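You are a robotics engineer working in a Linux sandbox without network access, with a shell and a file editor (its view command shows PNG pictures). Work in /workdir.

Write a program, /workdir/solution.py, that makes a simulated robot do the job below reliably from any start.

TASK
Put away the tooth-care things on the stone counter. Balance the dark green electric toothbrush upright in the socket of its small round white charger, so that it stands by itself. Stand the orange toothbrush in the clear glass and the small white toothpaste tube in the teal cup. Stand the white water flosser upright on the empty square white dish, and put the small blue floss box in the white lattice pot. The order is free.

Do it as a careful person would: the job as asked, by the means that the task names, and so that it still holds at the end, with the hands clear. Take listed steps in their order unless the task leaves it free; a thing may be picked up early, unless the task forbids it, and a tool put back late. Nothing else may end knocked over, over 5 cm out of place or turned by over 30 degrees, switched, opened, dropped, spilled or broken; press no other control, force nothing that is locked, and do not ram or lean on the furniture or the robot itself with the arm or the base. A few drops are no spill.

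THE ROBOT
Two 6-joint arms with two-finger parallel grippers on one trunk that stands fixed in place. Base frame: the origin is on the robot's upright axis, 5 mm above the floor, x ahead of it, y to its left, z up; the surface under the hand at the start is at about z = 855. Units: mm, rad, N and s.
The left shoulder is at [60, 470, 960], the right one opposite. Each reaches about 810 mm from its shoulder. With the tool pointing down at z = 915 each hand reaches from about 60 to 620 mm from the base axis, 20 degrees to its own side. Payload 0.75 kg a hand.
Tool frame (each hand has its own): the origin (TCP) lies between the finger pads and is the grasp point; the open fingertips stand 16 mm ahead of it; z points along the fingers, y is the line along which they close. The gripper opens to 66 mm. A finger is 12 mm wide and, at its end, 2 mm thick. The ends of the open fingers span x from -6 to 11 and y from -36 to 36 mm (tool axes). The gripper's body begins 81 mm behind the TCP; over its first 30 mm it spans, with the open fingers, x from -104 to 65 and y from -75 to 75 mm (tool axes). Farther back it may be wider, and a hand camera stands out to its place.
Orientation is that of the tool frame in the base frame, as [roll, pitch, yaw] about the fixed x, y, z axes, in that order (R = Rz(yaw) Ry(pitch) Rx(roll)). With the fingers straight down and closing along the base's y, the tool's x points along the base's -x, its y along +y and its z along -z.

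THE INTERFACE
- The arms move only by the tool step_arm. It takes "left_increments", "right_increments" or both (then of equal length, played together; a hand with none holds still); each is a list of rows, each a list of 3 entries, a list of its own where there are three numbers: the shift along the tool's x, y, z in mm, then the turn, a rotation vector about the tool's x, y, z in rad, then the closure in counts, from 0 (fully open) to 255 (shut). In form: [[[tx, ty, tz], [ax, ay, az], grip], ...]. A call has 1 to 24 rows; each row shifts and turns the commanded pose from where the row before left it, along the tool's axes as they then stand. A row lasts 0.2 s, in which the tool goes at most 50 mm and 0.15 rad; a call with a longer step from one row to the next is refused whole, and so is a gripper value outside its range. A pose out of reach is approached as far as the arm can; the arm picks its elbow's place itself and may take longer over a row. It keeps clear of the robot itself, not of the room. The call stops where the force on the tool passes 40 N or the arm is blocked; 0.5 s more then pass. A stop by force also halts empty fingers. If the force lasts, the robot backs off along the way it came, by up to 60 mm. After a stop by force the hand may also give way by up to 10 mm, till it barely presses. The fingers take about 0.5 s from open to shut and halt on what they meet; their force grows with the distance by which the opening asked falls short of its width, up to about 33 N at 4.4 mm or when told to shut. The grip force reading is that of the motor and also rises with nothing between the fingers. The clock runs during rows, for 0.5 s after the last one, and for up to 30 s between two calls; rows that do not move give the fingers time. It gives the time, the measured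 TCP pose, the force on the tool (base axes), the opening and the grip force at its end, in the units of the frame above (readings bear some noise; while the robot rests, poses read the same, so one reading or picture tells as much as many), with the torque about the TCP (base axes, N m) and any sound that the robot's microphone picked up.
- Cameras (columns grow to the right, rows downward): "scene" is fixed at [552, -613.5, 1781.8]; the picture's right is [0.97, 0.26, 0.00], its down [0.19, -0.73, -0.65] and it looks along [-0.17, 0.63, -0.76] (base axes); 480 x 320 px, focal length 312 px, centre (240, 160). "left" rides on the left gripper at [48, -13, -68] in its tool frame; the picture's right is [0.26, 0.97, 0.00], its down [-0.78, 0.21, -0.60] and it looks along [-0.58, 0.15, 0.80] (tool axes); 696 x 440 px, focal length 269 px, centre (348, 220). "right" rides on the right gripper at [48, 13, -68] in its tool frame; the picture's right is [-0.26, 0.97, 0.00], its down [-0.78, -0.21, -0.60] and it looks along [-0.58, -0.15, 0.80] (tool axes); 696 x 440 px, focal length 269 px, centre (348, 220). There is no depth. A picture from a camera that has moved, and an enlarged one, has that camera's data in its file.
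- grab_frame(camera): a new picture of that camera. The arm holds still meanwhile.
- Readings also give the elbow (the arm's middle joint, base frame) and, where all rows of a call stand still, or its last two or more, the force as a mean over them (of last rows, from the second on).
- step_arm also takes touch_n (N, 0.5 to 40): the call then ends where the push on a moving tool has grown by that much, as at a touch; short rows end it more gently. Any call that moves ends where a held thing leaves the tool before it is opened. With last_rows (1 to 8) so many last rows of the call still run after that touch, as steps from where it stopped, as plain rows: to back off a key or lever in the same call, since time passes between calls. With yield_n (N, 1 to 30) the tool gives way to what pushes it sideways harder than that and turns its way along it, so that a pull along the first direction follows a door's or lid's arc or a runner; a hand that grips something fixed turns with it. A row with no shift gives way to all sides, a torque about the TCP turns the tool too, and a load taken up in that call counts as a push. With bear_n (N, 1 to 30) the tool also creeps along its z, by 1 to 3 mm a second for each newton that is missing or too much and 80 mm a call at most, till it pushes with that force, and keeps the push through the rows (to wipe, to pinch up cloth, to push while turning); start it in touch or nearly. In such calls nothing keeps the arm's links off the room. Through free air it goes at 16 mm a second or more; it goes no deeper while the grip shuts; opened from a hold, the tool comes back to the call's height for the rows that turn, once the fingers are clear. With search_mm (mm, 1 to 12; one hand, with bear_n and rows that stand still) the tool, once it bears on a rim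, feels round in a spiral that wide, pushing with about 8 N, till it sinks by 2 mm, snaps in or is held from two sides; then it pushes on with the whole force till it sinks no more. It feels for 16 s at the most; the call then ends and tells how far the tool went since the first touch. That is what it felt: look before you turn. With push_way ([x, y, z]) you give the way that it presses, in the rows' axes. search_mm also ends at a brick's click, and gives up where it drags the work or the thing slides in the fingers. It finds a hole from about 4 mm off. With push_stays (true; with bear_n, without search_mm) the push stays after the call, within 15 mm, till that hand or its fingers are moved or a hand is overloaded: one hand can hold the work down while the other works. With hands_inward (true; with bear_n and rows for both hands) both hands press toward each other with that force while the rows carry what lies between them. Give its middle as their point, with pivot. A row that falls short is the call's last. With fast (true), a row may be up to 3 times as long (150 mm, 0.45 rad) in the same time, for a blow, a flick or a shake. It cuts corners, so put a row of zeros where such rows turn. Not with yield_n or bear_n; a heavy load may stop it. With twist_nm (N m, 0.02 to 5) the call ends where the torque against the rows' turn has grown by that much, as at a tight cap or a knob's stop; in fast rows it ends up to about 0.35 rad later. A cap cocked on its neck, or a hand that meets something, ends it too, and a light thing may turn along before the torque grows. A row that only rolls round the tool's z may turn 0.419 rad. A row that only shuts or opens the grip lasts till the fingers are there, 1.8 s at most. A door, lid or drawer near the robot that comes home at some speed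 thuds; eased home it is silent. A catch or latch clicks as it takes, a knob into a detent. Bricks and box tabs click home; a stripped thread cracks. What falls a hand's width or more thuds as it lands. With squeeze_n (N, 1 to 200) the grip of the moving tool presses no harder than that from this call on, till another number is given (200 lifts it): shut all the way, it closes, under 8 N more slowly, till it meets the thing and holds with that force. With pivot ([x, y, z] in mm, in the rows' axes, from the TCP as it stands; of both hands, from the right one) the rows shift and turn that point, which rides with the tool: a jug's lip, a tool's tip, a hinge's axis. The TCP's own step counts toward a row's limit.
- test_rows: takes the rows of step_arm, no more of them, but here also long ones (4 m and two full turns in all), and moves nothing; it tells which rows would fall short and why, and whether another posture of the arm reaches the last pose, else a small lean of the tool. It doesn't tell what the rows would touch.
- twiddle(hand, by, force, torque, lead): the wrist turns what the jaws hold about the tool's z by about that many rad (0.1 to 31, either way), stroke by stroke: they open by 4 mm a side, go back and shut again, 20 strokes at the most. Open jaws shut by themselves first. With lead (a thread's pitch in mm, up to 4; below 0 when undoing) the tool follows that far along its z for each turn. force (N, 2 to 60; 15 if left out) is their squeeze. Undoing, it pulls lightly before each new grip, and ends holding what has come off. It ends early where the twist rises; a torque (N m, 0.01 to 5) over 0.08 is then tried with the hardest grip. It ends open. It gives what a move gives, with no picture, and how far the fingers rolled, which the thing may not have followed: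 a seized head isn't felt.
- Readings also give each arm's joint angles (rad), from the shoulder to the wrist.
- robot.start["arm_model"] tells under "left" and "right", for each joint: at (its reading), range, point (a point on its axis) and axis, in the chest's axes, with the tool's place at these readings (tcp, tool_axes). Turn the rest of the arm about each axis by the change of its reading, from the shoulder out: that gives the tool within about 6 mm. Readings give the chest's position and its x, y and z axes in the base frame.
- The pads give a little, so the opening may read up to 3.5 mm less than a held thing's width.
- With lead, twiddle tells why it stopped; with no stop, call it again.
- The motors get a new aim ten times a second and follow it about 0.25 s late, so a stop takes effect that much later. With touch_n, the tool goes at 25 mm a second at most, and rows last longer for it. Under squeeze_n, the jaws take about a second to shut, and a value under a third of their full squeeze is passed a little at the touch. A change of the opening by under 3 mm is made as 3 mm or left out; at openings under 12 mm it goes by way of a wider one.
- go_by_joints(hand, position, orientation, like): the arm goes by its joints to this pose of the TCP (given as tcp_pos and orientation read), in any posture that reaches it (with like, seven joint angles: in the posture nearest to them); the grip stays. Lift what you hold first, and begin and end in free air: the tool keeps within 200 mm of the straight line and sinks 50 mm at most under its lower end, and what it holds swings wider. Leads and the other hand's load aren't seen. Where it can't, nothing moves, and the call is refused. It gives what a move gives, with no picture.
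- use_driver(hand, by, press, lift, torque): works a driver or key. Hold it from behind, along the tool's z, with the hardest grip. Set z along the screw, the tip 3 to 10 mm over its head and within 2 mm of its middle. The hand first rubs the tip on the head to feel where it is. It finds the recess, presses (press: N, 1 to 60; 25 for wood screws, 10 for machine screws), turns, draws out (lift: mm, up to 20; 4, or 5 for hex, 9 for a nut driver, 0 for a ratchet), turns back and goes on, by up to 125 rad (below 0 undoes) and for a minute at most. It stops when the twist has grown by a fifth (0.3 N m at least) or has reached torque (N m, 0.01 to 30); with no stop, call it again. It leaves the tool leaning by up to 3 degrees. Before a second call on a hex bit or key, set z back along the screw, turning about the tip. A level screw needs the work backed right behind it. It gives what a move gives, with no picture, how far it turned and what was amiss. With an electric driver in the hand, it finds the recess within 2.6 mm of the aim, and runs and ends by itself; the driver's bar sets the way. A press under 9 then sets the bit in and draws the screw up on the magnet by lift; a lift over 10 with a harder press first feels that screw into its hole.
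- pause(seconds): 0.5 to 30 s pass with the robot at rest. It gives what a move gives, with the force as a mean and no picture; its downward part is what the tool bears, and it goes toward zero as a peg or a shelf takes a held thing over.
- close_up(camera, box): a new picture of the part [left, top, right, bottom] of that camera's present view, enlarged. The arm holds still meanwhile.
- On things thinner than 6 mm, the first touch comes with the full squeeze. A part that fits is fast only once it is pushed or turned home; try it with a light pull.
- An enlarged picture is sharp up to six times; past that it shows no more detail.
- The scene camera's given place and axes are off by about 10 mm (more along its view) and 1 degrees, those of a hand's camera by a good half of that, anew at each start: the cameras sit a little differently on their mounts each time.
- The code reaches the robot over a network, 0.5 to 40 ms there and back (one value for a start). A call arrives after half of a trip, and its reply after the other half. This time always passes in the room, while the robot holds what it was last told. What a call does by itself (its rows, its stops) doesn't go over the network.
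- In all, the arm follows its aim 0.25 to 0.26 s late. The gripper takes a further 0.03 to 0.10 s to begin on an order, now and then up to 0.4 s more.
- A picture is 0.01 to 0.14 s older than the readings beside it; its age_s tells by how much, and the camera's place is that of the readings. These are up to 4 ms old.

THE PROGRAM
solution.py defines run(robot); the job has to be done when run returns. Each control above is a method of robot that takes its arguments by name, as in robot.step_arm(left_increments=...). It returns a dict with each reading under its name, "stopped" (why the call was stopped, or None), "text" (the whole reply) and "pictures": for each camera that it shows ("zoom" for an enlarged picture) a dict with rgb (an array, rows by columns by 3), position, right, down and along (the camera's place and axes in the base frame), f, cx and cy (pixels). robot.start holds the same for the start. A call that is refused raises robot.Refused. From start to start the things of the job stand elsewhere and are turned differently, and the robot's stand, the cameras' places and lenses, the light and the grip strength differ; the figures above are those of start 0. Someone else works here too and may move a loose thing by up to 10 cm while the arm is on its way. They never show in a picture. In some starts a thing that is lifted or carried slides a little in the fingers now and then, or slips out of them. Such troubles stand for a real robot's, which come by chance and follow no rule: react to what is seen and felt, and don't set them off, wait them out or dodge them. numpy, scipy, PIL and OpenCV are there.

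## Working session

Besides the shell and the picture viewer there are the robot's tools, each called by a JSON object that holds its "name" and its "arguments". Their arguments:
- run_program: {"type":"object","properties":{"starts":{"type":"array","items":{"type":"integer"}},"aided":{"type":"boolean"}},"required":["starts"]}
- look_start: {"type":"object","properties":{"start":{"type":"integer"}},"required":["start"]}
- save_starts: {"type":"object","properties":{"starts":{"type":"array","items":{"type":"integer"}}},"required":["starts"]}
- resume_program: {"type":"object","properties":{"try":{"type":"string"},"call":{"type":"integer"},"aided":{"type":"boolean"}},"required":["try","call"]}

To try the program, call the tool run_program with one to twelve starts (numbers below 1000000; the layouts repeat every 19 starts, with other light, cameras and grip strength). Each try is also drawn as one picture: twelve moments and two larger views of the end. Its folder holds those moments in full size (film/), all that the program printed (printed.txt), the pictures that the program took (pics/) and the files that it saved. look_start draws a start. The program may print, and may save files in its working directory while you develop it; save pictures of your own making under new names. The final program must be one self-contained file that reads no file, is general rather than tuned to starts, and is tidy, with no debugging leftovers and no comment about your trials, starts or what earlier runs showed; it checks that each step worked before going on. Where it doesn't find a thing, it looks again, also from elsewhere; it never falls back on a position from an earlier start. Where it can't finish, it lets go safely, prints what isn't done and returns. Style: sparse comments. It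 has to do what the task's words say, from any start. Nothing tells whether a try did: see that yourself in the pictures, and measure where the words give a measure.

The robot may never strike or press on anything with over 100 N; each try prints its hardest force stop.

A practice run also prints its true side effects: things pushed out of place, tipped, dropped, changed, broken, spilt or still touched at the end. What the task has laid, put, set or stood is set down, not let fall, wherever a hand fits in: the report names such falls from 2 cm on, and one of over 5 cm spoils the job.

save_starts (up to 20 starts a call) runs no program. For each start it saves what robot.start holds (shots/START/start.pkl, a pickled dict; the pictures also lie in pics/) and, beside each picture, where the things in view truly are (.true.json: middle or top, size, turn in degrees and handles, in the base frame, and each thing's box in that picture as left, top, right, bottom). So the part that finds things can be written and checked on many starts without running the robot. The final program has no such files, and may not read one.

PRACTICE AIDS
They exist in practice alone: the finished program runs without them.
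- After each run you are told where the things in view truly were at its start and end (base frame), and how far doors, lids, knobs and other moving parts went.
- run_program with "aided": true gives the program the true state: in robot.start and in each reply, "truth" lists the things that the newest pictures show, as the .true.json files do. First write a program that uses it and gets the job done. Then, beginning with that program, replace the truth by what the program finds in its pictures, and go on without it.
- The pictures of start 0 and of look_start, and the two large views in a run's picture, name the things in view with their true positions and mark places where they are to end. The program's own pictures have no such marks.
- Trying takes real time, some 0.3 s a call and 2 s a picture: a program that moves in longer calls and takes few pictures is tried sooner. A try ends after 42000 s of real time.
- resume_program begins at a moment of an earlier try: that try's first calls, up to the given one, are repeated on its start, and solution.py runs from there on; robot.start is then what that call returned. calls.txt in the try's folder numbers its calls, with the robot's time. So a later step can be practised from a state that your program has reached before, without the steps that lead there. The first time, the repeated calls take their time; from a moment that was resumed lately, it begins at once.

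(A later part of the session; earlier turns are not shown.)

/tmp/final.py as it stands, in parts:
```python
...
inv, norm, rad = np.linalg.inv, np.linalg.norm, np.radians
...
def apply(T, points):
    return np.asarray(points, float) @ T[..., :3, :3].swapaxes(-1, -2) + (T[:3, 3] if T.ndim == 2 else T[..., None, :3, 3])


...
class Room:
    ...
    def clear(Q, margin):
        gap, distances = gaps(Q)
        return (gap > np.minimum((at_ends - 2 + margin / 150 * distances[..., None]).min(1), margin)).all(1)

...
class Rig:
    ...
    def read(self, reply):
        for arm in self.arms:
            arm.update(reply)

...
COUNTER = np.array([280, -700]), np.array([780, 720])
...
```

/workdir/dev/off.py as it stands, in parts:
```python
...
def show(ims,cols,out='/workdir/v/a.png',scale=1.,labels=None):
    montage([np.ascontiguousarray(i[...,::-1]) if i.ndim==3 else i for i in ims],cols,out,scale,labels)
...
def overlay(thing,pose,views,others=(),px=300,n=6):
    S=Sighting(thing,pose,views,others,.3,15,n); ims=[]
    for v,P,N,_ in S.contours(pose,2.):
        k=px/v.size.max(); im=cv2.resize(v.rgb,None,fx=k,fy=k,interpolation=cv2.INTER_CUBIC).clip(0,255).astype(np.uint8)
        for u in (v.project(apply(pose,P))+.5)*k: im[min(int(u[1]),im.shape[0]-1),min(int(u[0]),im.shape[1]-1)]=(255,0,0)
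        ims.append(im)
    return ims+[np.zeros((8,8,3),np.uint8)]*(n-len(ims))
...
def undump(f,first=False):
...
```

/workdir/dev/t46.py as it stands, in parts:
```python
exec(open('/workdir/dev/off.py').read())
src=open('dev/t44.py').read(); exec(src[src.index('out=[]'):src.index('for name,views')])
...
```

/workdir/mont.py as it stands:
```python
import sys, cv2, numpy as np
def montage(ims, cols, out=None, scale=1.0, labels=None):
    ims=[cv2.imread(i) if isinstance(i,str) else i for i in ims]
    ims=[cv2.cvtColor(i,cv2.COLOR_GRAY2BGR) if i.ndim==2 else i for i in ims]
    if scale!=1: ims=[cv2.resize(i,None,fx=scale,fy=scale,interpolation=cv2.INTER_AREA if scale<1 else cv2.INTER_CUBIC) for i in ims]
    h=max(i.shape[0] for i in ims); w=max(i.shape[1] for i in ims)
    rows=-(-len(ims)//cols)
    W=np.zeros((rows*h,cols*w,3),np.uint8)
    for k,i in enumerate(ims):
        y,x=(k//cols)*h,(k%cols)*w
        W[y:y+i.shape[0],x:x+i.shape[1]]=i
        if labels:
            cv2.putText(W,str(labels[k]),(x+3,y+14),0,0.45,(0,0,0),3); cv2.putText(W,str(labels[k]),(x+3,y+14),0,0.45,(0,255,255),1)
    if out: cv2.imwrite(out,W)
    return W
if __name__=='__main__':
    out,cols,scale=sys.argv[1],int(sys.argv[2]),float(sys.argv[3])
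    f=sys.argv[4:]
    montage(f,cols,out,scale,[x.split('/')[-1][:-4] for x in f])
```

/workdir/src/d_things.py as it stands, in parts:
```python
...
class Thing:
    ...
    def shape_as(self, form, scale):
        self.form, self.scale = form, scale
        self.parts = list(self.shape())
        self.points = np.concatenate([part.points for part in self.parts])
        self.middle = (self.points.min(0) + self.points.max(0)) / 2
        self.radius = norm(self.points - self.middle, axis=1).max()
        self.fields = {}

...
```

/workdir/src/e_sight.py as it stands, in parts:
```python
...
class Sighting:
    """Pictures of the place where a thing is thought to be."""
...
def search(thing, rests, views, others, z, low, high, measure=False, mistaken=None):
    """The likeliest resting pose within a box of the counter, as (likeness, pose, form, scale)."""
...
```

```bash
cd /workdir && cat /tmp/o0 /tmp/o1; cat src/a_geometry.py src/b_arm.py; sed -n 128,260p src/c_stone.py
```

```text
246  Cupp 92/10#0 Eleh 80/13#0 Orah 77/38#0 ***Flox 68/53#0 Flor 65/35#0 Pott 78/23#0 Dish 93/17#0 Tube 79/25#0 Char 76/37#0 Glas 44/26#0
244  Cupp 92/8#0 Eleh 78/6#0 Orah 74/36#0 Flox 80/54#0 Flor 72/10#0 Pott 84/22#0 Dish 89/10#0 Tube 76/11#0 Char 75/32#0 Glas 59/26#0
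242  Cupp 77/12#0 Eleh 83/14#0 Orah 78/36#0 Flox 77/57#0 Flor 75/20#0 Pott 72/21#0 Dish 94/10#0 Tube 63/21#0 Char 74/35#0 Glas 49/27#0
240  Cupp 80/6#0 Eleh 84/5#0 Orah 84/48#0 Flox 81/44#0 Flor 64/11#0 Pott 85/23#0 Dish 94/17#0 Tube 81/7#0 Char 75/45#0 Glas 54/24#0
1004  Cupp 90/4#0 Eleh 80/4#0 Orah 76/36#0 Flox 79/54#0 Flor 68/17#0 Pott 71/14#0 Dish 92/7#0 Tube 72/18#0 Char 73/37#0 Glas 50/21#0
1002  Cupp 85/10#0 Eleh 85/3#0 Orah 74/35#0 ***Flox 82/52#0 Flor 73/12#0 Pott 76/20#0 Dish 94/50#0 Tube 73/10#4 Char 71/33#0 Glas 55/17#0
238  Cupp 85/5#0 Eleh 84/13#0 Orah 80/48#0 Flox 77/55#0 Flor 72/18#0 Pott 88/26#0 Dish 95/16#0 Tube 74/26#0 Char 76/35#0 Glas 58/26#0
236  Cupp 91/20#0 Eleh 78/5#0 Orah 78/40#0 Flox 83/55#0 Flor 65/33#0 Pott 84/25#0 Dish 94/22#0 Tube 76/9#1 Char 76/34#0 Glas 50/24#0
234  Cupp 88/8#0 Eleh 78/-2#0 Orah 76/36#0 ***Flox 79/62#0 Flor 72/40#0 Pott 81/25#0 Dish 94/18#0 Tube 67/10#1 Char 76/47#0 Glas 59/30#0
232  Cupp 88/16#0 Eleh 82/2#0 Orah 69/5#0 Flox 81/42#0 Flor 74/15#0 Pott 77/22#0 Dish 94/12#0 Tube 75/8#0 Char 80/37#0 Glas 49/28#0
230  Cupp 90/7#0 Eleh 80/5#0 Orah 75/41#0 Flox 72/55#0 Flor 57/19#0 Pott 77/20#0 Dish 91/23#0 Tube 67/21#3 Char 75/40#0 Glas 42/23#0
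228  Cupp 85/32#0 Eleh 84/4#0 Orah 77/34#0 Flox 76/60#0 Flor 69/12#0 Pott 69/18#0 Dish 94/16#0 Tube 66/18#1 Char 81/40#0 Glas 53/25#0
215  Cupp 88/8#0 Eleh 82/6#0 Orah 76/36#0 ***Flox 80/58#0 Flor 73/42#0 Pott 77/14#0 Dish 94/24#0 Tube 62/18#0 Char 74/50#0 Glas 52/25#0
207  Cupp 89/6#0 Eleh 76/3#0 Orah 76/39#0 ***Flox 81/47#0 Flor 69/35#1 Pott 85/23#0 Dish 95/14#0 Tube 68/11#0 Char 73/46#0 Glas 44/22#0
205  Cupp 89/5#0 Eleh 83/18#0 Orah 67/25#0 ***Flox 81/58#0 Flor 71/21#0 Pott 84/25#0 Dish 92/24#0 Tube 75/29#0 Char 79/46#0 Glas 56/21#0
202  Cupp 81/32#0 Eleh 84/17#0 Orah 80/43#0 Flox 83/51#0 Flor 66/29#0 Pott 88/42#0 Dish 95/18#0 Tube 79/31#0 Char 75/48#0 Glas 52/41#0
200  Cupp 83/8#0 Eleh 80/12#0 Orah 79/47#0 Flox 76/54#0 Flor 67/21#0 Pott 84/27#0 Dish 92/16#0 Tube 69/13#0 Char 71/45#0 Glas 43/27#1
198  Cupp 91/11#0 Eleh 79/1#0 Orah 75/39#0 Flox 82/51#0 Flor 63/35#0 Pott 81/29#0 Dish 92/19#0 Tube 74/62#0 Char 75/29#0 Glas 52/26#0
196  Cupp 92/10#0 Eleh 81/6#0 Orah 78/37#0 Flox 81/48#0 Flor 74/42#0 Pott 83/24#0 Dish 92/24#0 Tube 64/17#0 Char 78/29#0 Glas 57/27#0
194  Cupp 91/13#0 Eleh 83/3#0 Orah 75/36#0 Flox 82/58#0 Flor 73/16#0 Pott 83/19#0 Dish 94/9#0 Tube 75/20#0 Char 79/49#0 Glas 54/27#0
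192  Cupp 90/7#0 Eleh 79/8#0 Orah 77/39#0 Flox 83/57#0 Flor 63/23#0 Pott 81/20#0 Dish 93/7#0 Tube 76/17#0 Char 75/42#0 Glas 56/24#0
190  Cupp 85/23#0 Eleh 81/9#0 Orah 76/35#0 Flox 76/56#0 Flor 70/9#0 Pott 74/18#0 Dish 93/59#0 Tube 66/20#1 Char 79/47#0 Glas 53/28#0
47  Cupp 86/7#0 Eleh 79/-2#0 Orah 74/40#0 Flox 81/59#0 Flor 62/19#0 Pott 86/32#0 Dish 94/21#0 Tube 74/6#0 Char 79/43#0 Glas 47/24#0
39  Cupp 89/7#0 Eleh 84/1#0 Orah 78/35#0 Flox 87/52#0 Flor 75/26#4 Pott 83/20#0 Dish 92/15#0 Tube 69/21#0 Char 73/35#0 Glas 54/24#0
69  Cupp 82/16#0 Eleh 85/30#0 Orah 80/46#0 Flox 83/57#0 Flor 66/10#0 Pott 87/17#0 Dish 95/20#0 Tube 79/19#0 Char 74/39#0 Glas 51/23#0
62  Cupp 86/14#0 Eleh 78/11#0 Orah 74/3#0 Flox 77/55#0 Flor 71/21#0 Pott 84/29#0 Dish 91/20#0 Tube 78/14#0 Char 72/33#0 Glas 48/31#0
48  Cupp 85/8#0 Eleh 84/-4#0 Orah 79/50#0 Flox 76/55#0 Flor 72/20#0 Pott 86/21#0 Dish 95/21#0 Tube 75/10#0 Char 76/44#0 Glas 58/22#0
245  Cupp 91/13#0 Eleh 75/0#0 Orah 76/36#0 ***Flox 81/53#0 Flor 68/35#0 Pott 85/23#0 Dish 93/8#0 Tube 70/16#0 Char 75/36#0 Glas 45/27#0
243  Cupp 90/5#0 Eleh 80/12#0 Orah 66/35#0 ***Flox 79/59#0 Flor 70/16#0 Pott 81/20#0 Dish 90/23#0 Tube 72/27#1 Char 76/40#0 Glas 50/24#0
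241  Cupp 86/19#0 Eleh 82/-1#0 Orah 79/54#0 Flox 73/53#0 Flor 74/19#0 Pott 86/23#0 Dish 93/18#0 Tube 79/29#0 Char 80/50#0 Glas 54/29#0
239  Cupp 82/20#0 Eleh 79/5#0 Orah 76/39#0 Flox 84/60#0 Flor 67/9#0 Pott 73/17#0 Dish 94/23#0 Tube 69/21#3 Char 79/54#0 Glas 52/22#0
1003  Cupp 90/7#0 Eleh 77/12#0 Orah 66/35#0 ***Flox 81/45#0 Flor 65/17#0 Pott 81/23#0 Dish 92/22#0 Tube 71/13#2 Char 76/41#0 Glas 44/20#0
1001  Cupp 88/11#0 Eleh 82/7#0 Orah 78/46#0 Flox 77/54#0 Flor 70/23#0 Pott 86/23#0 Dish 93/14#0 Tube 77/26#0 Char 78/54#0 Glas 51/28#0
237  Cupp 90/13#0 Eleh 83/-2#0 Orah 74/47#0 Flox 83/58#0 Flor 73/40#0 Pott 81/25#0 Dish 92/31#0 Tube 76/14#0 Char 82/34#0 Glas 56/29#0
235  Cupp 89/9#0 Eleh 79/0#0 Orah 75/48#0 Flox 74/60#0 Flor 74/35#0 Pott 86/20#0 Dish 95/20#0 Tube 75/11#0 Char 81/30#0 Glas 61/24#0
233  Cupp 83/7#0 Eleh 80/12#0 Orah 74/27#0 Flox 77/45#0 Flor 75/25#0 Pott 85/23#0 Dish 93/20#0 Tube 76/16#1 Char 71/32#0 Glas 49/25#0
231  Cupp 88/13#0 Eleh 78/13#0 Orah 81/37#0 ***Flox 84/53#0 Flor 62/36#0 Pott 83/26#0 Dish 91/17#0 Tube 69/15#0 Char 75/48#0 Glas 44/30#0
229  Cupp 91/4#0 Eleh 81/0#0 Orah 76/38#0 Flox 83/43#0 Flor 74/23#0 Pott 82/29#0 Dish 91/14#0 Tube 73/13#3 Char 72/53#0 Glas 50/28#0
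203  Cupp 89/7#0 Eleh 79/23#0 Orah 79/46#0 Flox 79/55#0 Flor 73/22#0 Pott 83/22#0 Dish 94/21#0 Tube 77/28#0 Char 79/29#0 Glas 51/23#0
208  Cupp 89/3#0 Eleh 81/16#0 Orah 77/41#0 ***Flox 66/58#0 Flor 70/7#0 Pott 81/24#0 Dish 94/17#0 Tube 72/22#0 Char 79/29#0 Glas 46/26#0
206  Cupp 85/9#0 Eleh 82/4#0 Orah 75/30#0 Flox 77/60#0 Flor 72/15#0 Pott 74/15#0 Dish 92/18#0 Tube 72/23#1 Char 73/32#0 Glas 47/28#0
204  Cupp 75/10#0 Eleh 82/9#0 Orah 74/36#0 Flox 80/54#0 Flor 75/17#0 Pott 70/17#0 Dish 94/24#0 Tube 63/23#0 Char 74/48#0 Glas 55/23#0
201  Cupp 86/9#0 Eleh 81/4#0 Orah 78/45#0 Flox 85/48#0 Flor 70/37#0 Pott 72/16#0 Dish 92/24#0 Tube 72/15#1 Char 81/42#0 Glas 56/23#0
199  Cupp 91/10#0 Eleh 77/0#0 Orah 74/41#0 Flox 82/50#0 Flor 71/38#0 Pott 85/33#0 Dish 95/22#0 Tube 73/17#0 Char 82/36#0 Glas 53/28#0
197  Cupp 91/13#0 Eleh 79/11#0 Orah 74/31#0 Flox 75/57#0 Flor 73/35#0 Pott 84/24#0 Dish 94/17#0 Tube 66/14#2 Char 78/29#0 Glas 45/28#0
195  Cupp 89/5#0 Eleh 82/8#0 Orah 76/39#0 Flox 77/54#0 Flor 75/22#0 Pott 85/33#0 Dish 94/15#0 Tube 74/11#0 Char 74/52#0 Glas 54/33#0
193  Cupp 86/8#0 Eleh 77/6#0 Orah 78/53#0 ***Flox 64/61#0 Flor 64/18#0 Pott 84/25#0 Dish 94/11#0 Tube 67/17#0 Char 77/40#0 Glas 55/24#0
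191  Cupp 89/6#0 Eleh 83/-3#0 Orah 75/38#0 Flox 85/54#0 Flor 75/20#0 Pott 82/24#0 Dish 93/23#0 Tube 76/19#1 Char 75/47#0 Glas 50/27#0
50  Cupp 83/8#0 Eleh 81/21#0 Orah 79/37#0 Flox 84/53#0 Flor 67/10#0 Pott 85/23#0 Dish 93/9#0 Tube 73/6#1 Char 74/48#0 Glas 48/25#0
43  Cupp 89/10#0 Eleh 80/5#0 Orah 74/38#0 Flox 79/62#0 Flor 74/10#0 Pott 86/26#0 Dish 95/20#0 Tube 78/21#1 Char 77/38#0 Glas 57/26#0
75  Cupp 88/16#0 Eleh 80/-3#0 Orah 78/41#0 ***Flox 67/57#0 Flor 70/36#0 Pott 73/22#0 Dish 94/20#0 Tube 73/21#0 Char 76/37#0 Glas 40/30#0
66  Cupp 90/8#0 Eleh 83/-4#0 Orah 73/40#0 Flox 82/64#0 Flor 65/35#0 Pott 84/31#0 Dish 95/25#0 Tube 69/12#0 Char 78/32#0 Glas 54/25#0
58  Cupp 83/2#0 Eleh 78/12#0 Orah 76/37#0 Flox 84/55#0 Flor 71/24#0 Pott 86/24#0 Dish 94/20#0 Tube 69/23#0 Char 73/27#0 Glas 53/24#0
"""Puts away the tooth-care things on the stone counter.

The pattern of the stone serves as a map that gives every picture's true viewpoint and calibrates both arms.
Things are found and followed by fitting their shapes to several pictures. Units: mm, rad, N.
"""
import collections
import contextlib
import copy
import functools
import itertools

import cv2
import numpy as np
from scipy.ndimage import map_coordinates
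from scipy.optimize import least_squares
from scipy.sparse.csgraph import dijkstra
from scipy.spatial import ConvexHull
from scipy.spatial.transform import Rotation

inv, norm, rad = np.linalg.inv, np.linalg.norm, np.radians
UP = np.array([0., 0., 1.])


# ---------------------------------------------------------------- geometry

def turn(vector):
    return cv2.Rodrigues(np.asarray(vector, float))[0]


def turns(vectors):
    return Rotation.from_rotvec(vectors).as_matrix()


def turn_vector(R):
    return Rotation.from_matrix(R).as_rotvec()


def about(axis, angle):
    R = np.zeros(np.shape(angle) + (3, 3))
    i, j = (axis + 1) % 3, (axis + 2) % 3
    R[..., axis, axis] = 1
    R[..., i, i] = R[..., j, j] = np.cos(angle)
    R[..., j, i] = np.sin(angle)
    R[..., i, j] = -R[..., j, i]
    return R


rot_x, rot_y, rot_z = (functools.partial(about, axis) for axis in range(3))


def frame(R=np.eye(3), p=(0, 0, 0)):
    T = np.zeros(np.broadcast_shapes(R.shape[:-2], np.shape(p)[:-1]) + (4, 4))
    T[..., :3, :3], T[..., :3, 3], T[..., 3, 3] = R, p, 1
    return T


def shifted(T, by):
    return frame(p=by) @ T


def backed(T, by):
    return T @ frame(p=-by * UP)


def nudged(T, step):
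    return T @ frame(turn(step[:3]), step[3:6])


def apply(T, points):
    return np.asarray(points, float) @ T[..., :3, :3].swapaxes(-1, -2) + (T[:3, 3] if T.ndim == 2 else T[..., None, :3, 3])


def unit(v):
    return v / (norm(v, axis=-1, keepdims=True) + 1e-12)


def apart(A, B):
    return norm(A[:3, 3] - B[:3, 3]), np.arccos(np.clip(((A[:3, :3] * B[:3, :3]).sum() - 1) / 2, -1, 1))


def differ(A, B, mm, angle):
    return np.greater(apart(A, B), (mm, angle)).any()


def between(A, B, mm, angle):
    distance, swing = apart(A, B)
    n = int(max(distance / mm, swing / angle)) + 1
    w = turn_vector(A[:3, :3].T @ B[:3, :3])
    return [frame(A[:3, :3] @ turn(w * s), A[:3, 3] * (1 - s) + B[:3, 3] * s) for s in np.arange(1, n + 1) / n]


def pointing(yaw, pitch, roll=0.):
    return rot_z(yaw) @ rot_y(np.pi / 2 + pitch) @ rot_z(roll)


def bearing(v):
    return np.arctan2(v[..., 1], v[..., 0])


def lean(T):
    return np.arccos(np.clip(T[..., 2, 2], -1, 1))


def grid(*axes):
    return np.stack(np.meshgrid(*axes, indexing='ij'), -1).astype(float)


def combinations(*axes):
    return grid(*axes).reshape(-1, len(axes)).T


def blur(a, sigma):
    return cv2.GaussianBlur(a, (0, 0), sigma)


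# ---------------------------------------------------------------- convex parts

def rings(*levels, at=(0, 0), sides=24):
    """Level ellipses, each given as (z, radius) or (z, x radius, y radius)."""
    a = np.linspace(0, 2 * np.pi, sides, endpoint=False)
    return np.concatenate([np.c_[at[0] + r[0] * np.cos(a), at[1] + r[-1] * np.sin(a), np.full(sides, z)]
                           for z, *r in levels])


def block(xs, ys, zs, rounding=0.):
    corners = np.array(list(itertools.product(*[(a + rounding, b - rounding) for a, b in (xs, ys, zs)])))
    return swollen(corners, rounding) if rounding else corners


def swollen(points, radius):
    ball = unit(np.array([d for d in itertools.product((-1., 0, 1), repeat=3) if any(d)]))
    return (np.asarray(points, float)[:, None] + radius * ball).reshape(-1, 3)


def planes_of(points):
    return np.unique(ConvexHull(points).equations.round(4), axis=0)


def outside_by(planes, points):
    return (points @ planes[:, :3].T + planes[:, 3]).max(-1)


def stretch_inside(planes, starts, end):
    """For each line from a start to `end`, the fractions at which it enters and leaves a convex body."""
    height = starts @ planes[:, :3].T + planes[:, 3]
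    rate = (end - starts) @ planes[:, :3].T + 1e-9
    t = -height / rate
    return np.where(rate < 0, t, 0).max(1).clip(0), np.where(rate > 0, t, 1).min(1).clip(max=1)


class Part:
    def __init__(self, points, colour=None, cavity=None, rims=(), clear=False):
        self.points, self.colour, self.rims, self.clear = points, colour, rims, clear
        self.planes = planes_of(points)
        self.cavity = None if cavity is None else planes_of(cavity)
        self.middle = (points.min(0) + points.max(0)) / 2
        self.radius = norm(points - self.middle, axis=1).max()

    def distance(self, points, hollow=True):
        d = outside_by(self.planes, points)
        return np.maximum(d, -outside_by(self.cavity, points)) if hollow and self.cavity is not None else d

    def hides(self, points, eye):
        a, b = stretch_inside(self.planes + [0, 0, 0, .4], points, eye)
        if self.cavity is None:
            return b > a
        c, d = stretch_inside(self.cavity - [0, 0, 0, .4], points, eye)
        return (b > a) & ((c > a) | (d < b))


# ---------------------------------------------------------------- arm model

UPPER_ARM, FOREARM, HAND, ELBOW_BEND = 305.85, 300., 199.8, 0.196
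FULL_OPENING, SHUT = 66., 2.3
STRETCHED = .92  # with a straighter elbow, the friction of the joints reads like a blow
FINGER = [(16, 1, 9, 0, 1.5), (0, -6, 13, 0, 8), (-20, -15, 19, 2, 17), (-40, -24, 25, 4, 25),
          (-57, -28, 30, 5, 27), (-75, -21, 22, 5, 27)]
HAND_BLOCKS = [((-22, 28), (-76, 76), (-103, -72)), ((-38, 35), (-32, 32), (-215, -95)),
               ((-105, -52), (-23, 23), (-128, -81)), ((-70, -30), (-20, 20), (-125, -100)),
               ((30, 66), (-28, 28), (-95, -58))]


def finger(side):
    return np.array([[x, side * y, z] for z, x0, x1, y0, y1 in FINGER for x in (x0, x1) for y in (y0, y1)], float)


FINGER_PARTS = {side: Part(swollen(finger(side), 1.5)) for side in (-1, 1)}
HAND_PARTS = [Part(block(*extent)) for extent in HAND_BLOCKS]
LINK_PART = Part(rings((-35, 36), (335, 36), sides=8))


class Arm:
    """Kinematics in true joint angles; the motors read these less `offset`."""
    SPREAD = np.r_[rad([1., 1, 1, 3, 3, 3]), rad([.4] * 3), 6, 6, 15, .003, .008, 1e-4, 2, 2, 2]

    def __init__(self, name, start):
        self.name = name
        self.side = 1 if name == 'left' else -1
        model = start['arm_model'][name]
        self.shoulder = np.add(model['point'][1], start['chest position'])
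        self.low, self.high = np.delete(model['range'], 2, 0).T
        self.errors = np.zeros(18)  # joint offsets, camera mount, base
        self.update(start)
        self.mount = inv(self.reading(self.motors)) @ camera_frame(start['pictures'][name])
        self.closure = self.load = 0
        self.assume_at_rest()

    def assume_at_rest(self):
        self.aim = self.target = self.motors
        self.command, self.aligned = self.reading(self.aim), False
        self.drag = np.zeros(6)  # the way that each joint last went, from -1 to 1
        self.trim = np.zeros((2, 6))  # what it was found to lack, going back and going forward

    def aim_at(self, target):
        """The motor angles to ask for, so that the joints get to `target` against friction and weight."""
        self.drag = np.clip(self.drag + (target - self.target) / .001, -1, 1)
        self.trim = self.trim * np.exp(-np.abs(target - self.target).max() / .7)
        self.target = target
        heights = apply(self.reading(target + np.eye(7, 6, -1) / 1000), [-HAND * UP, 0 * UP])[..., 2]
        wrist_levers, tool_levers = (heights[1:] - heights[0]).T
        weight = wrist_levers * [0, 42, 35, 0, 0, 0] + tool_levers * np.add([0, 7, -8, 38, 25, 0], self.load)
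        friction = np.array([3, 6 + .6 * abs(weight[1]), 8, 3, 3.7, 3])
        self.aim = target + (weight + friction * self.drag) / 1000 + (self.trim * [1 - self.drag, 1 + self.drag]).sum(0) / 2
        return self.aim

    def rows_to(self, target):
        for T in between(self.command, self.reading(self.aim_at(target)), 49, .148):
            step = inv(self.command) @ T
            shift, spin = step[:3, 3].round(1), turn_vector(step[:3, :3]).round(4)  # as the robot rounds them
            self.command = self.command @ frame(turn(spin), shift)
            yield [shift.tolist(), spin.tolist(), self.closure]

    def update(self, reply):
        T = frame(Rotation.from_euler('xyz', reply[self.name + '_orientation']).as_matrix(),
                  reply[self.name + '_tcp_pos'])
        angles = np.delete(reply[self.name + '_joint angles'], 2)

        def misfit(q):
            D = inv(T) @ self.reading(q)
            return np.r_[D[:3, 3] / .1, D[[2, 0, 1], [1, 2, 0]] / 4e-4, (q - angles) / 1e-3]
        self.motors = least_squares(misfit, angles, method='lm').x
        self.opening = reply[self.name + '_grip_width']
        self.force = np.array(reply[self.name + '_ft_force'])

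    @property
    def offset(self):
        return self.errors[:6]

    @property
    def q(self):
        return self.motors + self.offset

    @property
    def pose(self):
        return self.tool(self.q)

    def shortfall(self, point=(0, 0, 0)):
        return apply(self.tool(self.target + self.offset), point) - apply(self.pose, point)

    def base(self, errors=None):
        return nudged(frame(p=self.shoulder), (self.errors if errors is None else errors)[12:])

    def links(self, q, base):
        """Frames of the upper arm, the forearm and the tool, for one posture or many."""
        a, b, c, d, e, f = np.moveaxis(q, -1, 0)
        waist = base @ frame(rot_z(-self.side * a))
        upper = waist @ frame(rot_y(b + ELBOW_BEND))
        fore = upper @ frame(rot_y(c - ELBOW_BEND), UPPER_ARM * UP)
        wrist = fore @ frame(rot_z(-self.side * d) @ rot_y(e) @ rot_z(-self.side * f), FOREARM * UP)
        return upper, fore, wrist @ frame(p=HAND * UP)

    def tool(self, q):
        return self.links(q, self.base())[2]

    def reading(self, motors):
        return self.links(motors, frame(p=self.shoulder))[2]

    def camera(self, motors, errors):
        return nudged(self.links(motors + errors[:6], self.base(errors))[2] @ self.mount, errors[6:12])

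    def posture(self, T):
        """The joint angles for one tool pose or many, and how far they keep from the limits (rad)."""
        T = inv(self.base()) @ T
        w = T[..., :3, 3] - T[..., :3, 2] * HAND
        c = ((w * w).sum(-1) - UPPER_ARM ** 2 - FOREARM ** 2) / (2 * UPPER_ARM * FOREARM)
        bend = np.arccos(np.clip(c, -1, 1))
        lift = (np.arctan2(norm(w[..., :2], axis=-1), w[..., 2])
                - np.arctan2(FOREARM * np.sin(bend), UPPER_ARM + FOREARM * np.cos(bend)))
        M = rot_y(-lift - bend) @ rot_z(-bearing(w)) @ T[..., :3, :3]
        q = np.stack([-self.side * bearing(w), lift - ELBOW_BEND, bend + ELBOW_BEND, -self.side * bearing(M[..., 2]),
                      np.arccos(np.clip(M[..., 2, 2], -1, 1)), -self.side * np.arctan2(M[..., 2, 1], -M[..., 2, 0])], -1)
        spare = (np.minimum(q - self.low, self.high - q) - np.abs(self.offset)).min(-1) - .04
        return q, np.minimum(spare, np.minimum(bend, q[..., 4]) - .18)

    def looking(self, place, target, roll=0.):
        """The tool pose at `place` that has `target` in the free part of the hand camera's view."""
        d = unit(target - place)
        return frame(pointing(bearing(d), -np.arcsin(d[..., 2]), roll) @ rot_y(rad(10)), place)

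    def solids(self, q=None):
        upper, fore, tool = self.links(self.q if q is None else q, self.base())
        return ([(LINK_PART, upper), (LINK_PART, fore)] + [(part, tool) for part in HAND_PARTS]
                + [(part, tool @ frame(p=[0, side * self.opening / 2, 0])) for side, part in FINGER_PARTS.items()])



def match_patches(pattern, mask, wanted, wanted_mask, half, reach, step, least):
    """Rows of (row, column, shift along rows, shift along columns) of the patches found again in `wanted`."""
    side = 2 * half
    usable = (cv2.blur(mask, (side, side)) > .6) & (cv2.blur(wanted_mask, (side, side)) > .35)
    padded = np.pad(wanted, reach)
    energy = cv2.boxFilter(padded * padded, -1, (side, side), normalize=False)
    found = []
    for i, j in np.argwhere(usable[half:-half:step, half:-half:step]) * step + half:
        patch = pattern[i - half:i + half, j - half:j + half]
        own = (patch * patch).sum()
        c = cv2.matchTemplate(padded[i - half:i + half + 2 * reach, j - half:j + half + 2 * reach], patch, cv2.TM_CCORR)
        c /= np.sqrt(np.maximum(energy[i:i + 2 * reach + 1, j:j + 2 * reach + 1], .3 * own) * own) + 1e-6
        y, x = np.unravel_index(c.argmax(), c.shape)
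        if c[y, x] > least and 0 < min(x, y) and max(x, y) < 2 * reach:
            found.append([i - .5, j - .5, y - reach + peak_shift(*c[y - 1:y + 2, x]),
                          x - reach + peak_shift(*c[y, x - 1:x + 2])])
    return np.reshape(found, (-1, 4))


def peak_shift(before, at, after):
    return .5 * (before - after) / (before - 2 * at + after - 1e-9)


class Stone:
    """The counter top's height and its pattern, at 1 mm a cell."""
    CORNER, SHAPE = np.array([240., -900.]), (720, 1800)

    def __init__(self, z, views):
        self.z = z
        total, weight = np.zeros((2, *self.SHAPE), np.float32)
        for view in views:
            pattern, mask = self.pattern_in(view)
            share = 1 if view.arm else 3
            total += share * pattern
            weight += share * mask
        self.pattern = total / (weight + .5)
        self.mask = (weight > 0).astype(np.float32)

    def pattern_in(self, view):
        if not hasattr(view, 'stone'):
            view.stone = cv2.merge([np.log(view.rgb.astype(np.float32) + 8).mean(2),
                                    view.smooth_stone().astype(np.float32)])
        grey, mask = cv2.split(view.from_above(view.stone, self.z, self.CORNER, self.SHAPE, 1))
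        x, y, h = (view.T[:3, 3] - np.r_[self.CORNER, self.z])
        i, j = np.ogrid[:self.SHAPE[0], :self.SHAPE[1]]
        sharp = (i - x) ** 2 + (j - y) ** 2 + h * h < 6 * view.f * h
        mask = ((mask > .99) & sharp).astype(np.float32)
        fine, wide = (blur(grey * mask, s) / (blur(mask, s) + 1e-6) for s in (1.2, 5))
        return np.tanh((fine - wide) * mask / .025), mask

    def pairs(self, view, coarse):
        """Pixels of `view` and the points of the map that they show."""
        layers = [*self.pattern_in(view), self.pattern, self.mask]
        if coarse:
            layers = [np.ascontiguousarray(blur(a, 1.5)[::2, ::2]) for a in layers]
            found = 2 * match_patches(*layers, half=17, reach=45, step=9, least=.4)
        else:
            found = match_patches(*layers, half=17, reach=9, step=14, least=.5)
        if len(found) < 10:
            return None
        seen, true = found[:, :2] + self.CORNER, found[:, :2] + found[:, 2:] + self.CORNER
        agree = cv2.findHomography(seen, true, cv2.RANSAC, 4. if coarse else 1.2, maxIters=4000)[1].ravel() > 0
        if agree.sum() < (16 if coarse else 10):
            return None
        level = np.full(agree.sum(), self.z)
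        return view.project(np.c_[seen[agree], level]), np.c_[true[agree], level]

    def locate(self, view, stages=(False,), mm=3., angle=.01):
        """Corrects view.T by the pattern and returns the matches, or None."""
        expected = view.T
        spread = np.repeat([angle, mm], 3)
        for coarse in stages:
            found = self.pairs(view, coarse)
            if found is None:
                view.T = expected
                return None
            pixels, points = found
            fit = least_squares(lambda x: np.r_[(view.project(points, nudged(expected, x * spread)) - pixels).ravel(), x],
                                np.zeros(6), loss='soft_l1', f_scale=2. if coarse else 1.)
            view.T = nudged(expected, fit.x * spread)
        if np.abs(fit.x).max() > 4 or np.median(np.abs(fit.fun[:-6])) > 1:
            view.T = expected
            return None
        return found


def calibrate(overview, nominal, z, arms, views):
    """Finds the scene camera's pose, the counter's height and the arms' errors together."""
    spread = np.r_[rad([1.] * 3), 10, 10, 20, 30, Arm.SPREAD, Arm.SPREAD]
    x, matches, stone = np.zeros(len(spread)), {}, Stone(z, [overview])

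    def errors_of(x, arm):
        return (x * spread)[7:].reshape(2, -1)[arms.index(arm)]

    def misfit(x):
        scene, level, rows = nudged(nominal, (x * spread)[:6]), z + x[6] * spread[6], [x]
        for arm in arms:
            own = [view for view in matches if view.arm is arm]
            cameras = arm.camera(np.reshape([view.motors for view in own], (-1, 6)), errors_of(x, arm))
            for view, T in zip(own, cameras):
                here, there = matches[view]
                rows.append((view.project(overview.cast(there, level, scene), T) - here).ravel())
        return np.concatenate(rows)

    for _ in range(2):
        for view in views:
            sure = sum(v.arm is view.arm for v in matches) >= 4 and x.any()
            found = stone.locate(view) if sure else None
            found = found or stone.locate(view, (True, False, False), 25., .08)
            matches.pop(view, None)
            if found:
                some = np.linspace(0, len(found[0]) - 1, min(len(found[0]), 100)).astype(int)
                matches[view] = found[0][some], overview.project(found[1][some])
        x = least_squares(misfit, x, loss='soft_l1', f_scale=5., max_nfev=15).x
        x = least_squares(misfit, x, loss='cauchy', f_scale=2., max_nfev=15).x
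        overview.T = nudged(nominal, (x * spread)[:6])
        stone = Stone(z + x[6] * spread[6], [overview])
        for view in views:
            view.T = view.arm.camera(view.motors, errors_of(x, view.arm))
    for arm in arms:
        arm.errors = errors_of(x, arm)
    placed = [view for view in views if stone.locate(view)]
    return Stone(stone.z, [overview] + placed), placed
```

```bash
cd /workdir && cat src/f_plan.py; cat final.sh
```

```text
# ---------------------------------------------------------------- planning

def strewn(points, step):
    """Points about `step` apart on the surface of a convex body."""
    hull = ConvexHull(points)
    weights = np.array([(i, j, 20 - i - j) for i in range(21) for j in range(21 - i)]) / 20
    cloud = np.r_[points[hull.vertices], (weights @ points[hull.simplices]).reshape(-1, 3)]
    return cloud[np.unique((cloud / step).round(), axis=0, return_index=True)[1]]


HAND_POINTS = np.concatenate([strewn(part.points, 17) for part in HAND_PARTS])
FINGER_POINTS = np.r_[strewn(finger(1), 7), combinations((-6, 11), (0, 3), [16]).T]
FOREARM_POINTS = rings(*[(z, 36) for z in range(120, 331, 35)], sides=6)
APPROACH, LIFT, LOW_CLUTTER, HIGH_CLUTTER, DEAD_END = 55., 25., 32., 160., 50.
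Plan = collections.namedtuple('Plan', 'cost arm grasp width holder goal')


def finger_points(opening):
    one = FINGER_POINTS + np.multiply.outer(opening, [0, .5, 0])[..., None, :]
    return np.concatenate([one, one * [1, -1, 1]], -2)


def surface_points(thing):
    return np.concatenate([strewn(part.points, 9) for part in thing.parts])


def wide_open(width):
    return np.minimum(1.3 * width + 16, FULL_OPENING)


def ajar(width):
    return np.minimum(width + 4.5, FULL_OPENING)


def squeezed(gap, least, ample):
    return np.where(gap < least, np.inf, 3 * ((ample - gap).clip(0) / (ample - least)) ** 2)


class Room:
    """What the arms keep clear of. Whatever lies beyond the things of the job is taken to be tall."""

    def __init__(self, z, things, arms, views):
        self.z, self.things, self.arms = z, things, arms
        self.area = area = Area(z, np.array([100, -900]), np.array([960, 900]), 4.)
        votes = np.zeros((*area.shape, 2), np.float32)
        for view in views:
            free = view.unblocked()
            stony = norm(chroma(blur(view.rgb, 1.)) - view.tint, axis=-1) < .13
            layers = blur(cv2.merge([stony * (view.rgb[..., 0] > 45) * free, free]), 1.)
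            votes += area.flat(view, layers, 0) * area.sharpness(view)[..., None]
        covered = (votes[..., 0] < .3 * (votes[..., 1] + .02)).astype(np.uint8)
        for thing in self.placed():
            covered[self.inside(apply(thing.pose, thing.points)) > -14] = 0
        covered = cv2.morphologyEx(covered, cv2.MORPH_OPEN, np.ones((3, 3), np.uint8))
        self.bare = cv2.distanceTransform(1 - covered, cv2.DIST_L2, 5) * area.cell
        self.among = self.inside([thing.place for thing in self.placed()])
        patches = cv2.connectedComponents(covered)[1]
        covered[np.isin(patches, patches[:45])] = 0
        self.from_low = cv2.distanceTransform(1 - covered, cv2.DIST_L2, 5) * area.cell
        places = np.array([thing.place for thing in self.placed()])
        self.from_high = 60 + self.inside(np.r_[places, places * [.6, 0, 1] - [0, 900, 0], places * [.6, 0, 1] + [0, 900, 0]])
        self.wall = max(places[:, 1].max() + 200, 630)

    def inside(self, points):
        return -outside_by(planes_of(swollen(np.multiply(points, [1, 1, 0]), 1) * [1, 1, 1e5]),
                           np.dstack([self.area.cells, np.zeros(self.area.shape)]))

    def placed(self, *but):
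        return [thing for thing in self.things if thing.pose is not None and thing not in but]

    def gap(self, points, things, hollow=False):
        """For each set of points, its least distance from the things."""
        low, high = points.min(-2), points.max(-2)
        gap = np.full(points.shape[:-2], 30.)
        for thing in things:
            corners = apply(thing.pose, thing.points)
            near = ((low < corners.max(0) + 30) & (high > corners.min(0) - 30)).all(-1)
            if near.any():
                gap[near] = np.minimum(gap[near], thing.distance(points[near], hollow).min(-1))
        return gap

    def sunk(self, T, opening):
        """By how much the fingertips come too near the counter."""
        return (self.z + 1 - apply(T, finger_points(opening))[..., 2].min(-1)).clip(0)

    def cells(self, points):
        ij = ((points[..., :2] - self.area.corner) / self.area.cell).astype(int).clip(0, np.subtract(self.area.shape, 1))
        return ij[..., 0], ij[..., 1]

    def clutter_gap(self, points):
        at, height = self.cells(points), points[..., 2] - self.z
        return np.minimum(np.maximum(self.from_low[at], height - LOW_CLUTTER),
                          np.maximum(self.from_high[at], height - HIGH_CLUTTER)).min(-1)

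    def frame_gap(self, arm, points):
        """The least distance from the counter, the wall and the arm's own base."""
        base = np.maximum(norm(points[..., :2] - arm.shoulder[:2], axis=-1) - 100, points[..., 2] - arm.shoulder[2] - 90)
        return np.min([points[..., 2] - self.z, self.wall - points[..., 1], base], (0, -1))

    def arm_gap(self, arm, points):
        other = self.arms[1 - self.arms.index(arm)]
        hand = apply(other.pose, [[0, 0, -80], [0, 0, -HAND]])
        return norm(points[..., ::5, None, :] - hand, axis=-1).min((-2, -1)) - 115

    def crowding(self, arm, ways, opening, close, load=None):
        """The cost of each row of tool poses. The fingers may come very near the thing `close`."""
        hand, fingers = apply(ways, HAND_POINTS), apply(ways, finger_points(opening)[..., None, :, :])
        others = self.placed(close, load)
        close = [close] if close else []
        cost = (squeezed(np.minimum(self.gap(hand, others), self.frame_gap(arm, hand)), 6, 28)
                + squeezed(self.gap(hand, close), 6, 20) + squeezed(self.gap(fingers, others), 3, 20)
                + squeezed(self.gap(fingers, close, hollow=True), 1, 7) + (10 - self.clutter_gap(hand)).clip(0) / 10)
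        return cost.max(-1)


def strain(arm, ways):
    """The cost of the postures for each row of tool poses."""
    q, spare = arm.posture(ways)
    swing = np.abs(np.diff(q, axis=-2)).max((-2, -1))
    cost = 12 * (.3 - spare.min(-1)).clip(0) ** 2 + swing ** 2 + .03 * (q[..., 0, 3::2] ** 2).sum(-1)
    cost += 100 * (STRETCHED - q[..., 2].min(-1)).clip(0) ** 2
    return np.where((spare.min(-1) > 0) & (swing < 1.2), cost, np.inf)


def seated(goal, holder):
    """A goal as a pose in the room; without a holder it is one already."""
    return shifted(goal, holder.pose[:3, 3] + holder.floor * UP) if holder else goal


def toward(arm, poses):
    return unit((arm.shoulder - poses[..., :3, 3]) * [1, 1, 0])


def raised(arm, thing, poses, height):
    height = np.asarray(height)[..., None]
    tilt = turns(np.cross(UP, toward(arm, poses)) * np.interp(height, *thing.entry))
    return frame(tilt @ poses[..., :3, :3], poses[..., :3, 3] + height * UP)


def rise(thing, poses, holder):
    """How far the thing has to be lifted from these poses to be clear of the holder."""
    lowest = apply(poses, thing.points)[..., 2].min(-1)
    return np.maximum(holder.pose[2, 3] + holder.rim * holder.scale + 22 - lowest, LIFT) if holder else LIFT + 0 * lowest


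def way_out(T, height):
    """The poses by which the open hand leaves: back along the fingers, but straight up out of a deep holder."""
    out = np.where(np.asarray(height)[..., None] > 0, unit(UP - .5 * T[..., :3, 2]), -T[..., :3, 2])
    return [shifted(T, out * share * APPROACH) for share in (.25, .5, 1)]


def picks(room, arm, thing):
    grasps, widths, costs = thing.grasps()
    T = thing.pose @ grasps
    sunk = room.sunk(T, wide_open(widths))
    T = shifted(T, sunk[:, None] * UP)
    tips = apply(T, finger_points(widths))[..., 2].reshape(len(T), 2, -1).min(-1).max(-1)
    bite = apply(T, [TIP])[:, 0, 2] - sunk - tips
    ways = np.stack([backed(T, APPROACH), backed(T, APPROACH / 2), T, shifted(T, LIFT * UP)], 1)
    costs = costs + strain(arm, ways) + np.where(sunk > 0, squeezed(bite, .5, 4) / 2, 0)
    if thing.control:
        pads = apply(inv(thing.pose) @ T, finger_points(widths)) / thing.scale
        costs += squeezed(thing.control.distance(pads).min(-1), 1, 5) / 3
    for failed in thing.failed_grasps:
        costs += 2 * np.exp(-2 * ((T[:, :3, :3] - failed[:3, :3]) ** 2).sum((1, 2)))
    ok = np.flatnonzero(np.isfinite(costs))
    costs[ok] += room.crowding(arm, ways[ok, :3], wide_open(widths[ok]), thing)
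    return [Plan(costs[k], arm, inv(thing.pose) @ T[k], widths[k], None, None) for k in np.argsort(costs) if costs[k] < np.inf]


def puts(room, thing, plans, holder, goals, costs):
    """Completes the plans by a goal each, the cheapest first."""
    poses, options, ready = seated(goals, holder), [], []
    descents = {arm: [raised(arm, thing, poses, share * rise(thing, poses, holder)) for share in (1, .6, .3)]
                for arm in room.arms}
    for plan in plans:
        T = poses @ plan.grasp
        ways = np.stack([*descents[plan.arm] @ plan.grasp, T, *way_out(T, depth_in(holder, T))], 1)
        change = plan.arm.posture(ways[:, 0])[0] - plan.arm.posture(thing.pose @ plan.grasp)[0]
        swing = np.maximum(np.abs(change).max(-1), np.abs(change[:, 3] + change[:, 5]) - 1)
        least = plan.cost + costs + strain(plan.arm, ways) + np.where(swing < 3, swing ** 2 / 8, np.inf)
        ok = np.flatnonzero(np.isfinite(least))
        fingers = apply(T[ok], finger_points(ajar(plan.width)))
        tight = squeezed(room.gap(fingers, [holder] if holder else [], hollow=True), 3.5, 7)
        options += [(least[k] + t, plan, goals[k], ways[k]) for k, t in zip(ok, tight) if t < np.inf]
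    for count, (cost, plan, goal, way) in enumerate(sorted(options, key=lambda option: option[0])):
        while ready and ready[0].cost <= cost + count / 300:
            yield ready.pop(0)
        cost += room.crowding(plan.arm, way, ajar(plan.width), holder, thing)
        if cost < np.inf:
            ready = sorted(ready + [plan._replace(cost=cost, holder=holder, goal=goal)], key=lambda p: p.cost)
    yield from ready


def depth_in(holder, T):
    return holder.pose[2, 3] + holder.rim + 10 - T[..., 2, 3] if holder else 0 * T[..., 2, 3]


def free_poses(room, thing, rests):
    """Resting poses on a few roomy spots of the counter, and their costs."""
    space = np.min([room.bare * 2, room.among * 3 + 200, np.full(room.area.shape, 150)]
                   + [norm(room.area.cells - other.place[:2], axis=-1) for other in room.placed(thing)], 0)
    space -= norm(room.area.cells - thing.place[:2], axis=-1) / 12
    poses = []
    for _ in range(4):
        spot = room.area.cells[np.unravel_index(space.argmax(), space.shape)]
        space[norm(room.area.cells - spot, axis=-1) < 70] = -np.inf
        poses += [thing.resting(rot_z(rad(yaw)) @ rest, *spot, room.z) for rest in rests for yaw in ALL_ROUND[::2]]
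    poses = np.array(poses)
    points = apply(poses, surface_points(thing))
    gap = np.minimum(room.gap(points, room.placed(thing)), room.bare[room.cells(points)].min(1))
    return poses, squeezed(gap, 12, 30) + norm(apply(poses, [thing.middle])[:, 0] - thing.place, axis=1) / 300


def cheapest(plans):
    return min(filter(None, plans), key=lambda plan: plan.cost, default=None)


def direct_plan(room, thing, holder):
    return next(puts(room, thing, [p for arm in room.arms for p in picks(room, arm, thing)], holder, *thing.goals()), None)


def detour(room, thing, holder):
    """A move to a free spot from where the thing can be taken better; its cost includes the rest of the way."""
    start, options = thing.pose, []
    grips = [p for arm in room.arms for p in picks(room, arm, thing)]
    for rest in thing.rests:
        firsts = itertools.islice(puts(room, thing, grips, None, *free_poses(room, thing, [rest])), 400)
        distinct = {plan.goal.tobytes(): plan for plan in reversed(list(firsts))}
        for first in sorted(distinct.values(), key=lambda plan: plan.cost)[:14]:
            thing.pose = first.goal
            second = direct_plan(room, thing, holder)
            thing.pose = start
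            options.append(first._replace(cost=first.cost + 4 + (second.cost if second else DEAD_END)))
    return cheapest(options)


def joint_line(arm, a, b, level=None):
    """Postures from a to b, or None; `level` is a direction in the tool frame that keeps pointing up."""
    Q = np.linspace(a, b, int(np.abs((b - a) * [1, 1, .8, .4, .4, .3]).max() / .025) + 2)
    if level is None:
        return Q
    T = arm.tool(Q)
    tilt = np.cross(T[:, :3, :3] @ level, UP)
    T[:, :3, :3] = turns(tilt - np.linspace(tilt[0], tilt[-1], len(T))) @ T[:, :3, :3]
    Q, spare = arm.posture(T)
    return Q if spare.min() > -.03 and np.abs(np.diff(Q, axis=0)).max() < .25 and norm(tilt, axis=1).max() < .7 else None


def route(room, arm, goal, opening, load=None, grasp=None):
    """A clear way to the posture `goal`, found among a few dozen postures on the way, or None."""
    start, rng = arm.q, np.random.default_rng(0)
    ends = arm.tool(np.array([start, goal]))
    own = np.r_[HAND_POINTS, finger_points(opening)]
    level = None
    if load:
        own = np.r_[own, apply(inv(grasp), surface_points(load))]
        level = grasp[2, :3] if lean(ends @ inv(grasp)).max() < .4 else None

    def gaps(Q):
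        _, fore, T = arm.links(Q, arm.base())
        points = np.concatenate([apply(T, own), apply(fore, FOREARM_POINTS)], 1)
        return (np.c_[room.gap(points, room.placed(load)), room.frame_gap(arm, points) + 5, room.clutter_gap(points) + 10,
                      room.arm_gap(arm, points)],
                norm(T[:, None, :3, 3] - ends[:, :3, 3], axis=-1))

    at_ends = gaps(np.array([start, goal]))[0]

    def clear(Q, margin):
        gap, distances = gaps(Q)
        return (gap > np.minimum((at_ends - 2 + margin / 150 * distances[..., None]).min(1), margin)).all(1)

    share = rng.uniform(-.3, 1.3, (600, 1)).clip(0, 1)
    T = arm.tool(start + share * (goal - start))
    if level is not None:
        T = frame(turns(np.cross(T[:, :3, :3] @ level, UP)) @ T[:, :3, :3], np.c_[1 - share, share] @ ends[:, :3, 3])
    offsets = rng.uniform([-200, -140, 0], [80, 140, 260], (600, 3)) * rng.uniform(.3, 1, (600, 1)) ** 2
    offsets[::3, :2] = offsets[::3, 2:] * rng.uniform(0, .7, (200, 1)) * toward(arm, T[::3])[:, :2]
    Q, spare = arm.posture(shifted(T, offsets))
    Q = Q[(spare > 0) & (Q[:, 2] > min(STRETCHED, start[2], goal[2]) - .05)]
    for margin, count in (24, 90), (14, 150), (7, 250):
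        nodes = np.r_[[start, goal], Q[:count][clear(Q[:count], margin)]]
        places = arm.tool(nodes)[:, :3, 3]
        lengths = norm(places[:, None] - places, axis=-1) + 60 * norm(nodes[:, None] - nodes, axis=-1) + 40
        lines = {}
        while len(lines) < 3 * count:
            before = dijkstra(lengths, indices=1, return_predecessors=True)[1]
            if before[0] < 0:
                break
            i, way = 0, []
            while i != 1:
                j = before[i]
                if (i, j) not in lines:
                    line = joint_line(arm, nodes[i], nodes[j], level)
                    lines[i, j] = line if line is not None and clear(line, margin).all() else None
                if lines[i, j] is None:
                    lengths[i, j] = lengths[j, i] = np.inf
                    lengths[max(i, j)] += 10
                    break
                way.append(lines[i, j])
                i = j
            else:
                return np.concatenate(way)
    return None


#!/bin/bash
# builds the final solution.py: src without dev notes
cd /workdir; cat src/*.py | grep -v "note(\|view.found" | python3 -c "import sys;print(sys.stdin.read().rstrip())" > ${1:-solution.py}; python3 -c "import ast;ast.parse(open('${1:-solution.py}').read())" && wc -l ${1:-solution.py}
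```

```bash
cd /workdir && cat > dev/t47.py <<'E'
exec(open('/workdir/dev/off.py').read())
_l=Sighting.likeness; LOG=[]
def lk(s,pose):
    r=_l(s,pose); LOG.append((r,apply(pose,s.thing.middle),pose,s.thing.form,s.thing.scale)); return r
Sighting.likeness=lk
ims=[]
for a in sys.argv[1:]:
    n,C=a.split(':')
    f=sorted(glob.glob('runs/*_start%s/dumps/*first*'%n))[-1]
    tr,_,views,truth=undump(f); k=[type(t).__name__ for t in tr.things].index(C); old=tr.things[k]; t=type(old)(); LOG.clear()
    search(t,t.rests[:1],views,tr.things[:k],tr.z,*COUNTER,measure=True)
    for sel in [x for x in LOG if norm(x[1]-old.place)<20],[x for x in LOG if norm(x[1]-old.place)>40]:
        r,p,pose,form,scale=max(sel,key=lambda x:x[0]); t.shape_as(form,scale); print(a,'%.2f'%r,p,np.degrees(form),scale)
        ims+=overlay(t,pose,views,tr.things[:k],px=200,n=3)
show(ims,6)
E
python3 dev/t47.py 193:FlossBox 208:FlossBox 246:FlossBox 198:Tube 202:Glass 239:Charger
```

```text
193:FlossBox 0.65 [447.06 288.47 877.82] 21.0 0.9544512171024764
193:FlossBox 0.61 [ 637.11 -280.55  869.92] 0.0 1.08548445318145
208:FlossBox 0.67 [453.56 388.03 881.52] 21.0 1.0111591554548884
208:FlossBox 0.59 [ 671.82 -122.18  871.63] 0.0 1.0
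246:FlossBox 0.68 [454.69 387.48 881.79] 21.0 1.0132645454111395
246:FlossBox 0.53 [ 671.82 -122.18  871.89] 0.0 1.0
198:Tube 0.74 [383.96 102.81 903.42] 0.0 0.9907960607244609
198:Tube 0.62 [ 558.4  -241.18  902.48] 0.0 1.0006986035206626
202:Glass 0.52 [ 551.52 -105.23  918.1 ] 0.0 1.0074540653867998
202:Glass 0.41 [ 755.39 -450.11  917.67] 0.0 1.0
239:Charger 0.80 [689.75  98.25 872.77] 0.0 1.0
239:Charger 0.54 [ 700.15 -250.09  875.04] 0.0 1.0177131556413728
```

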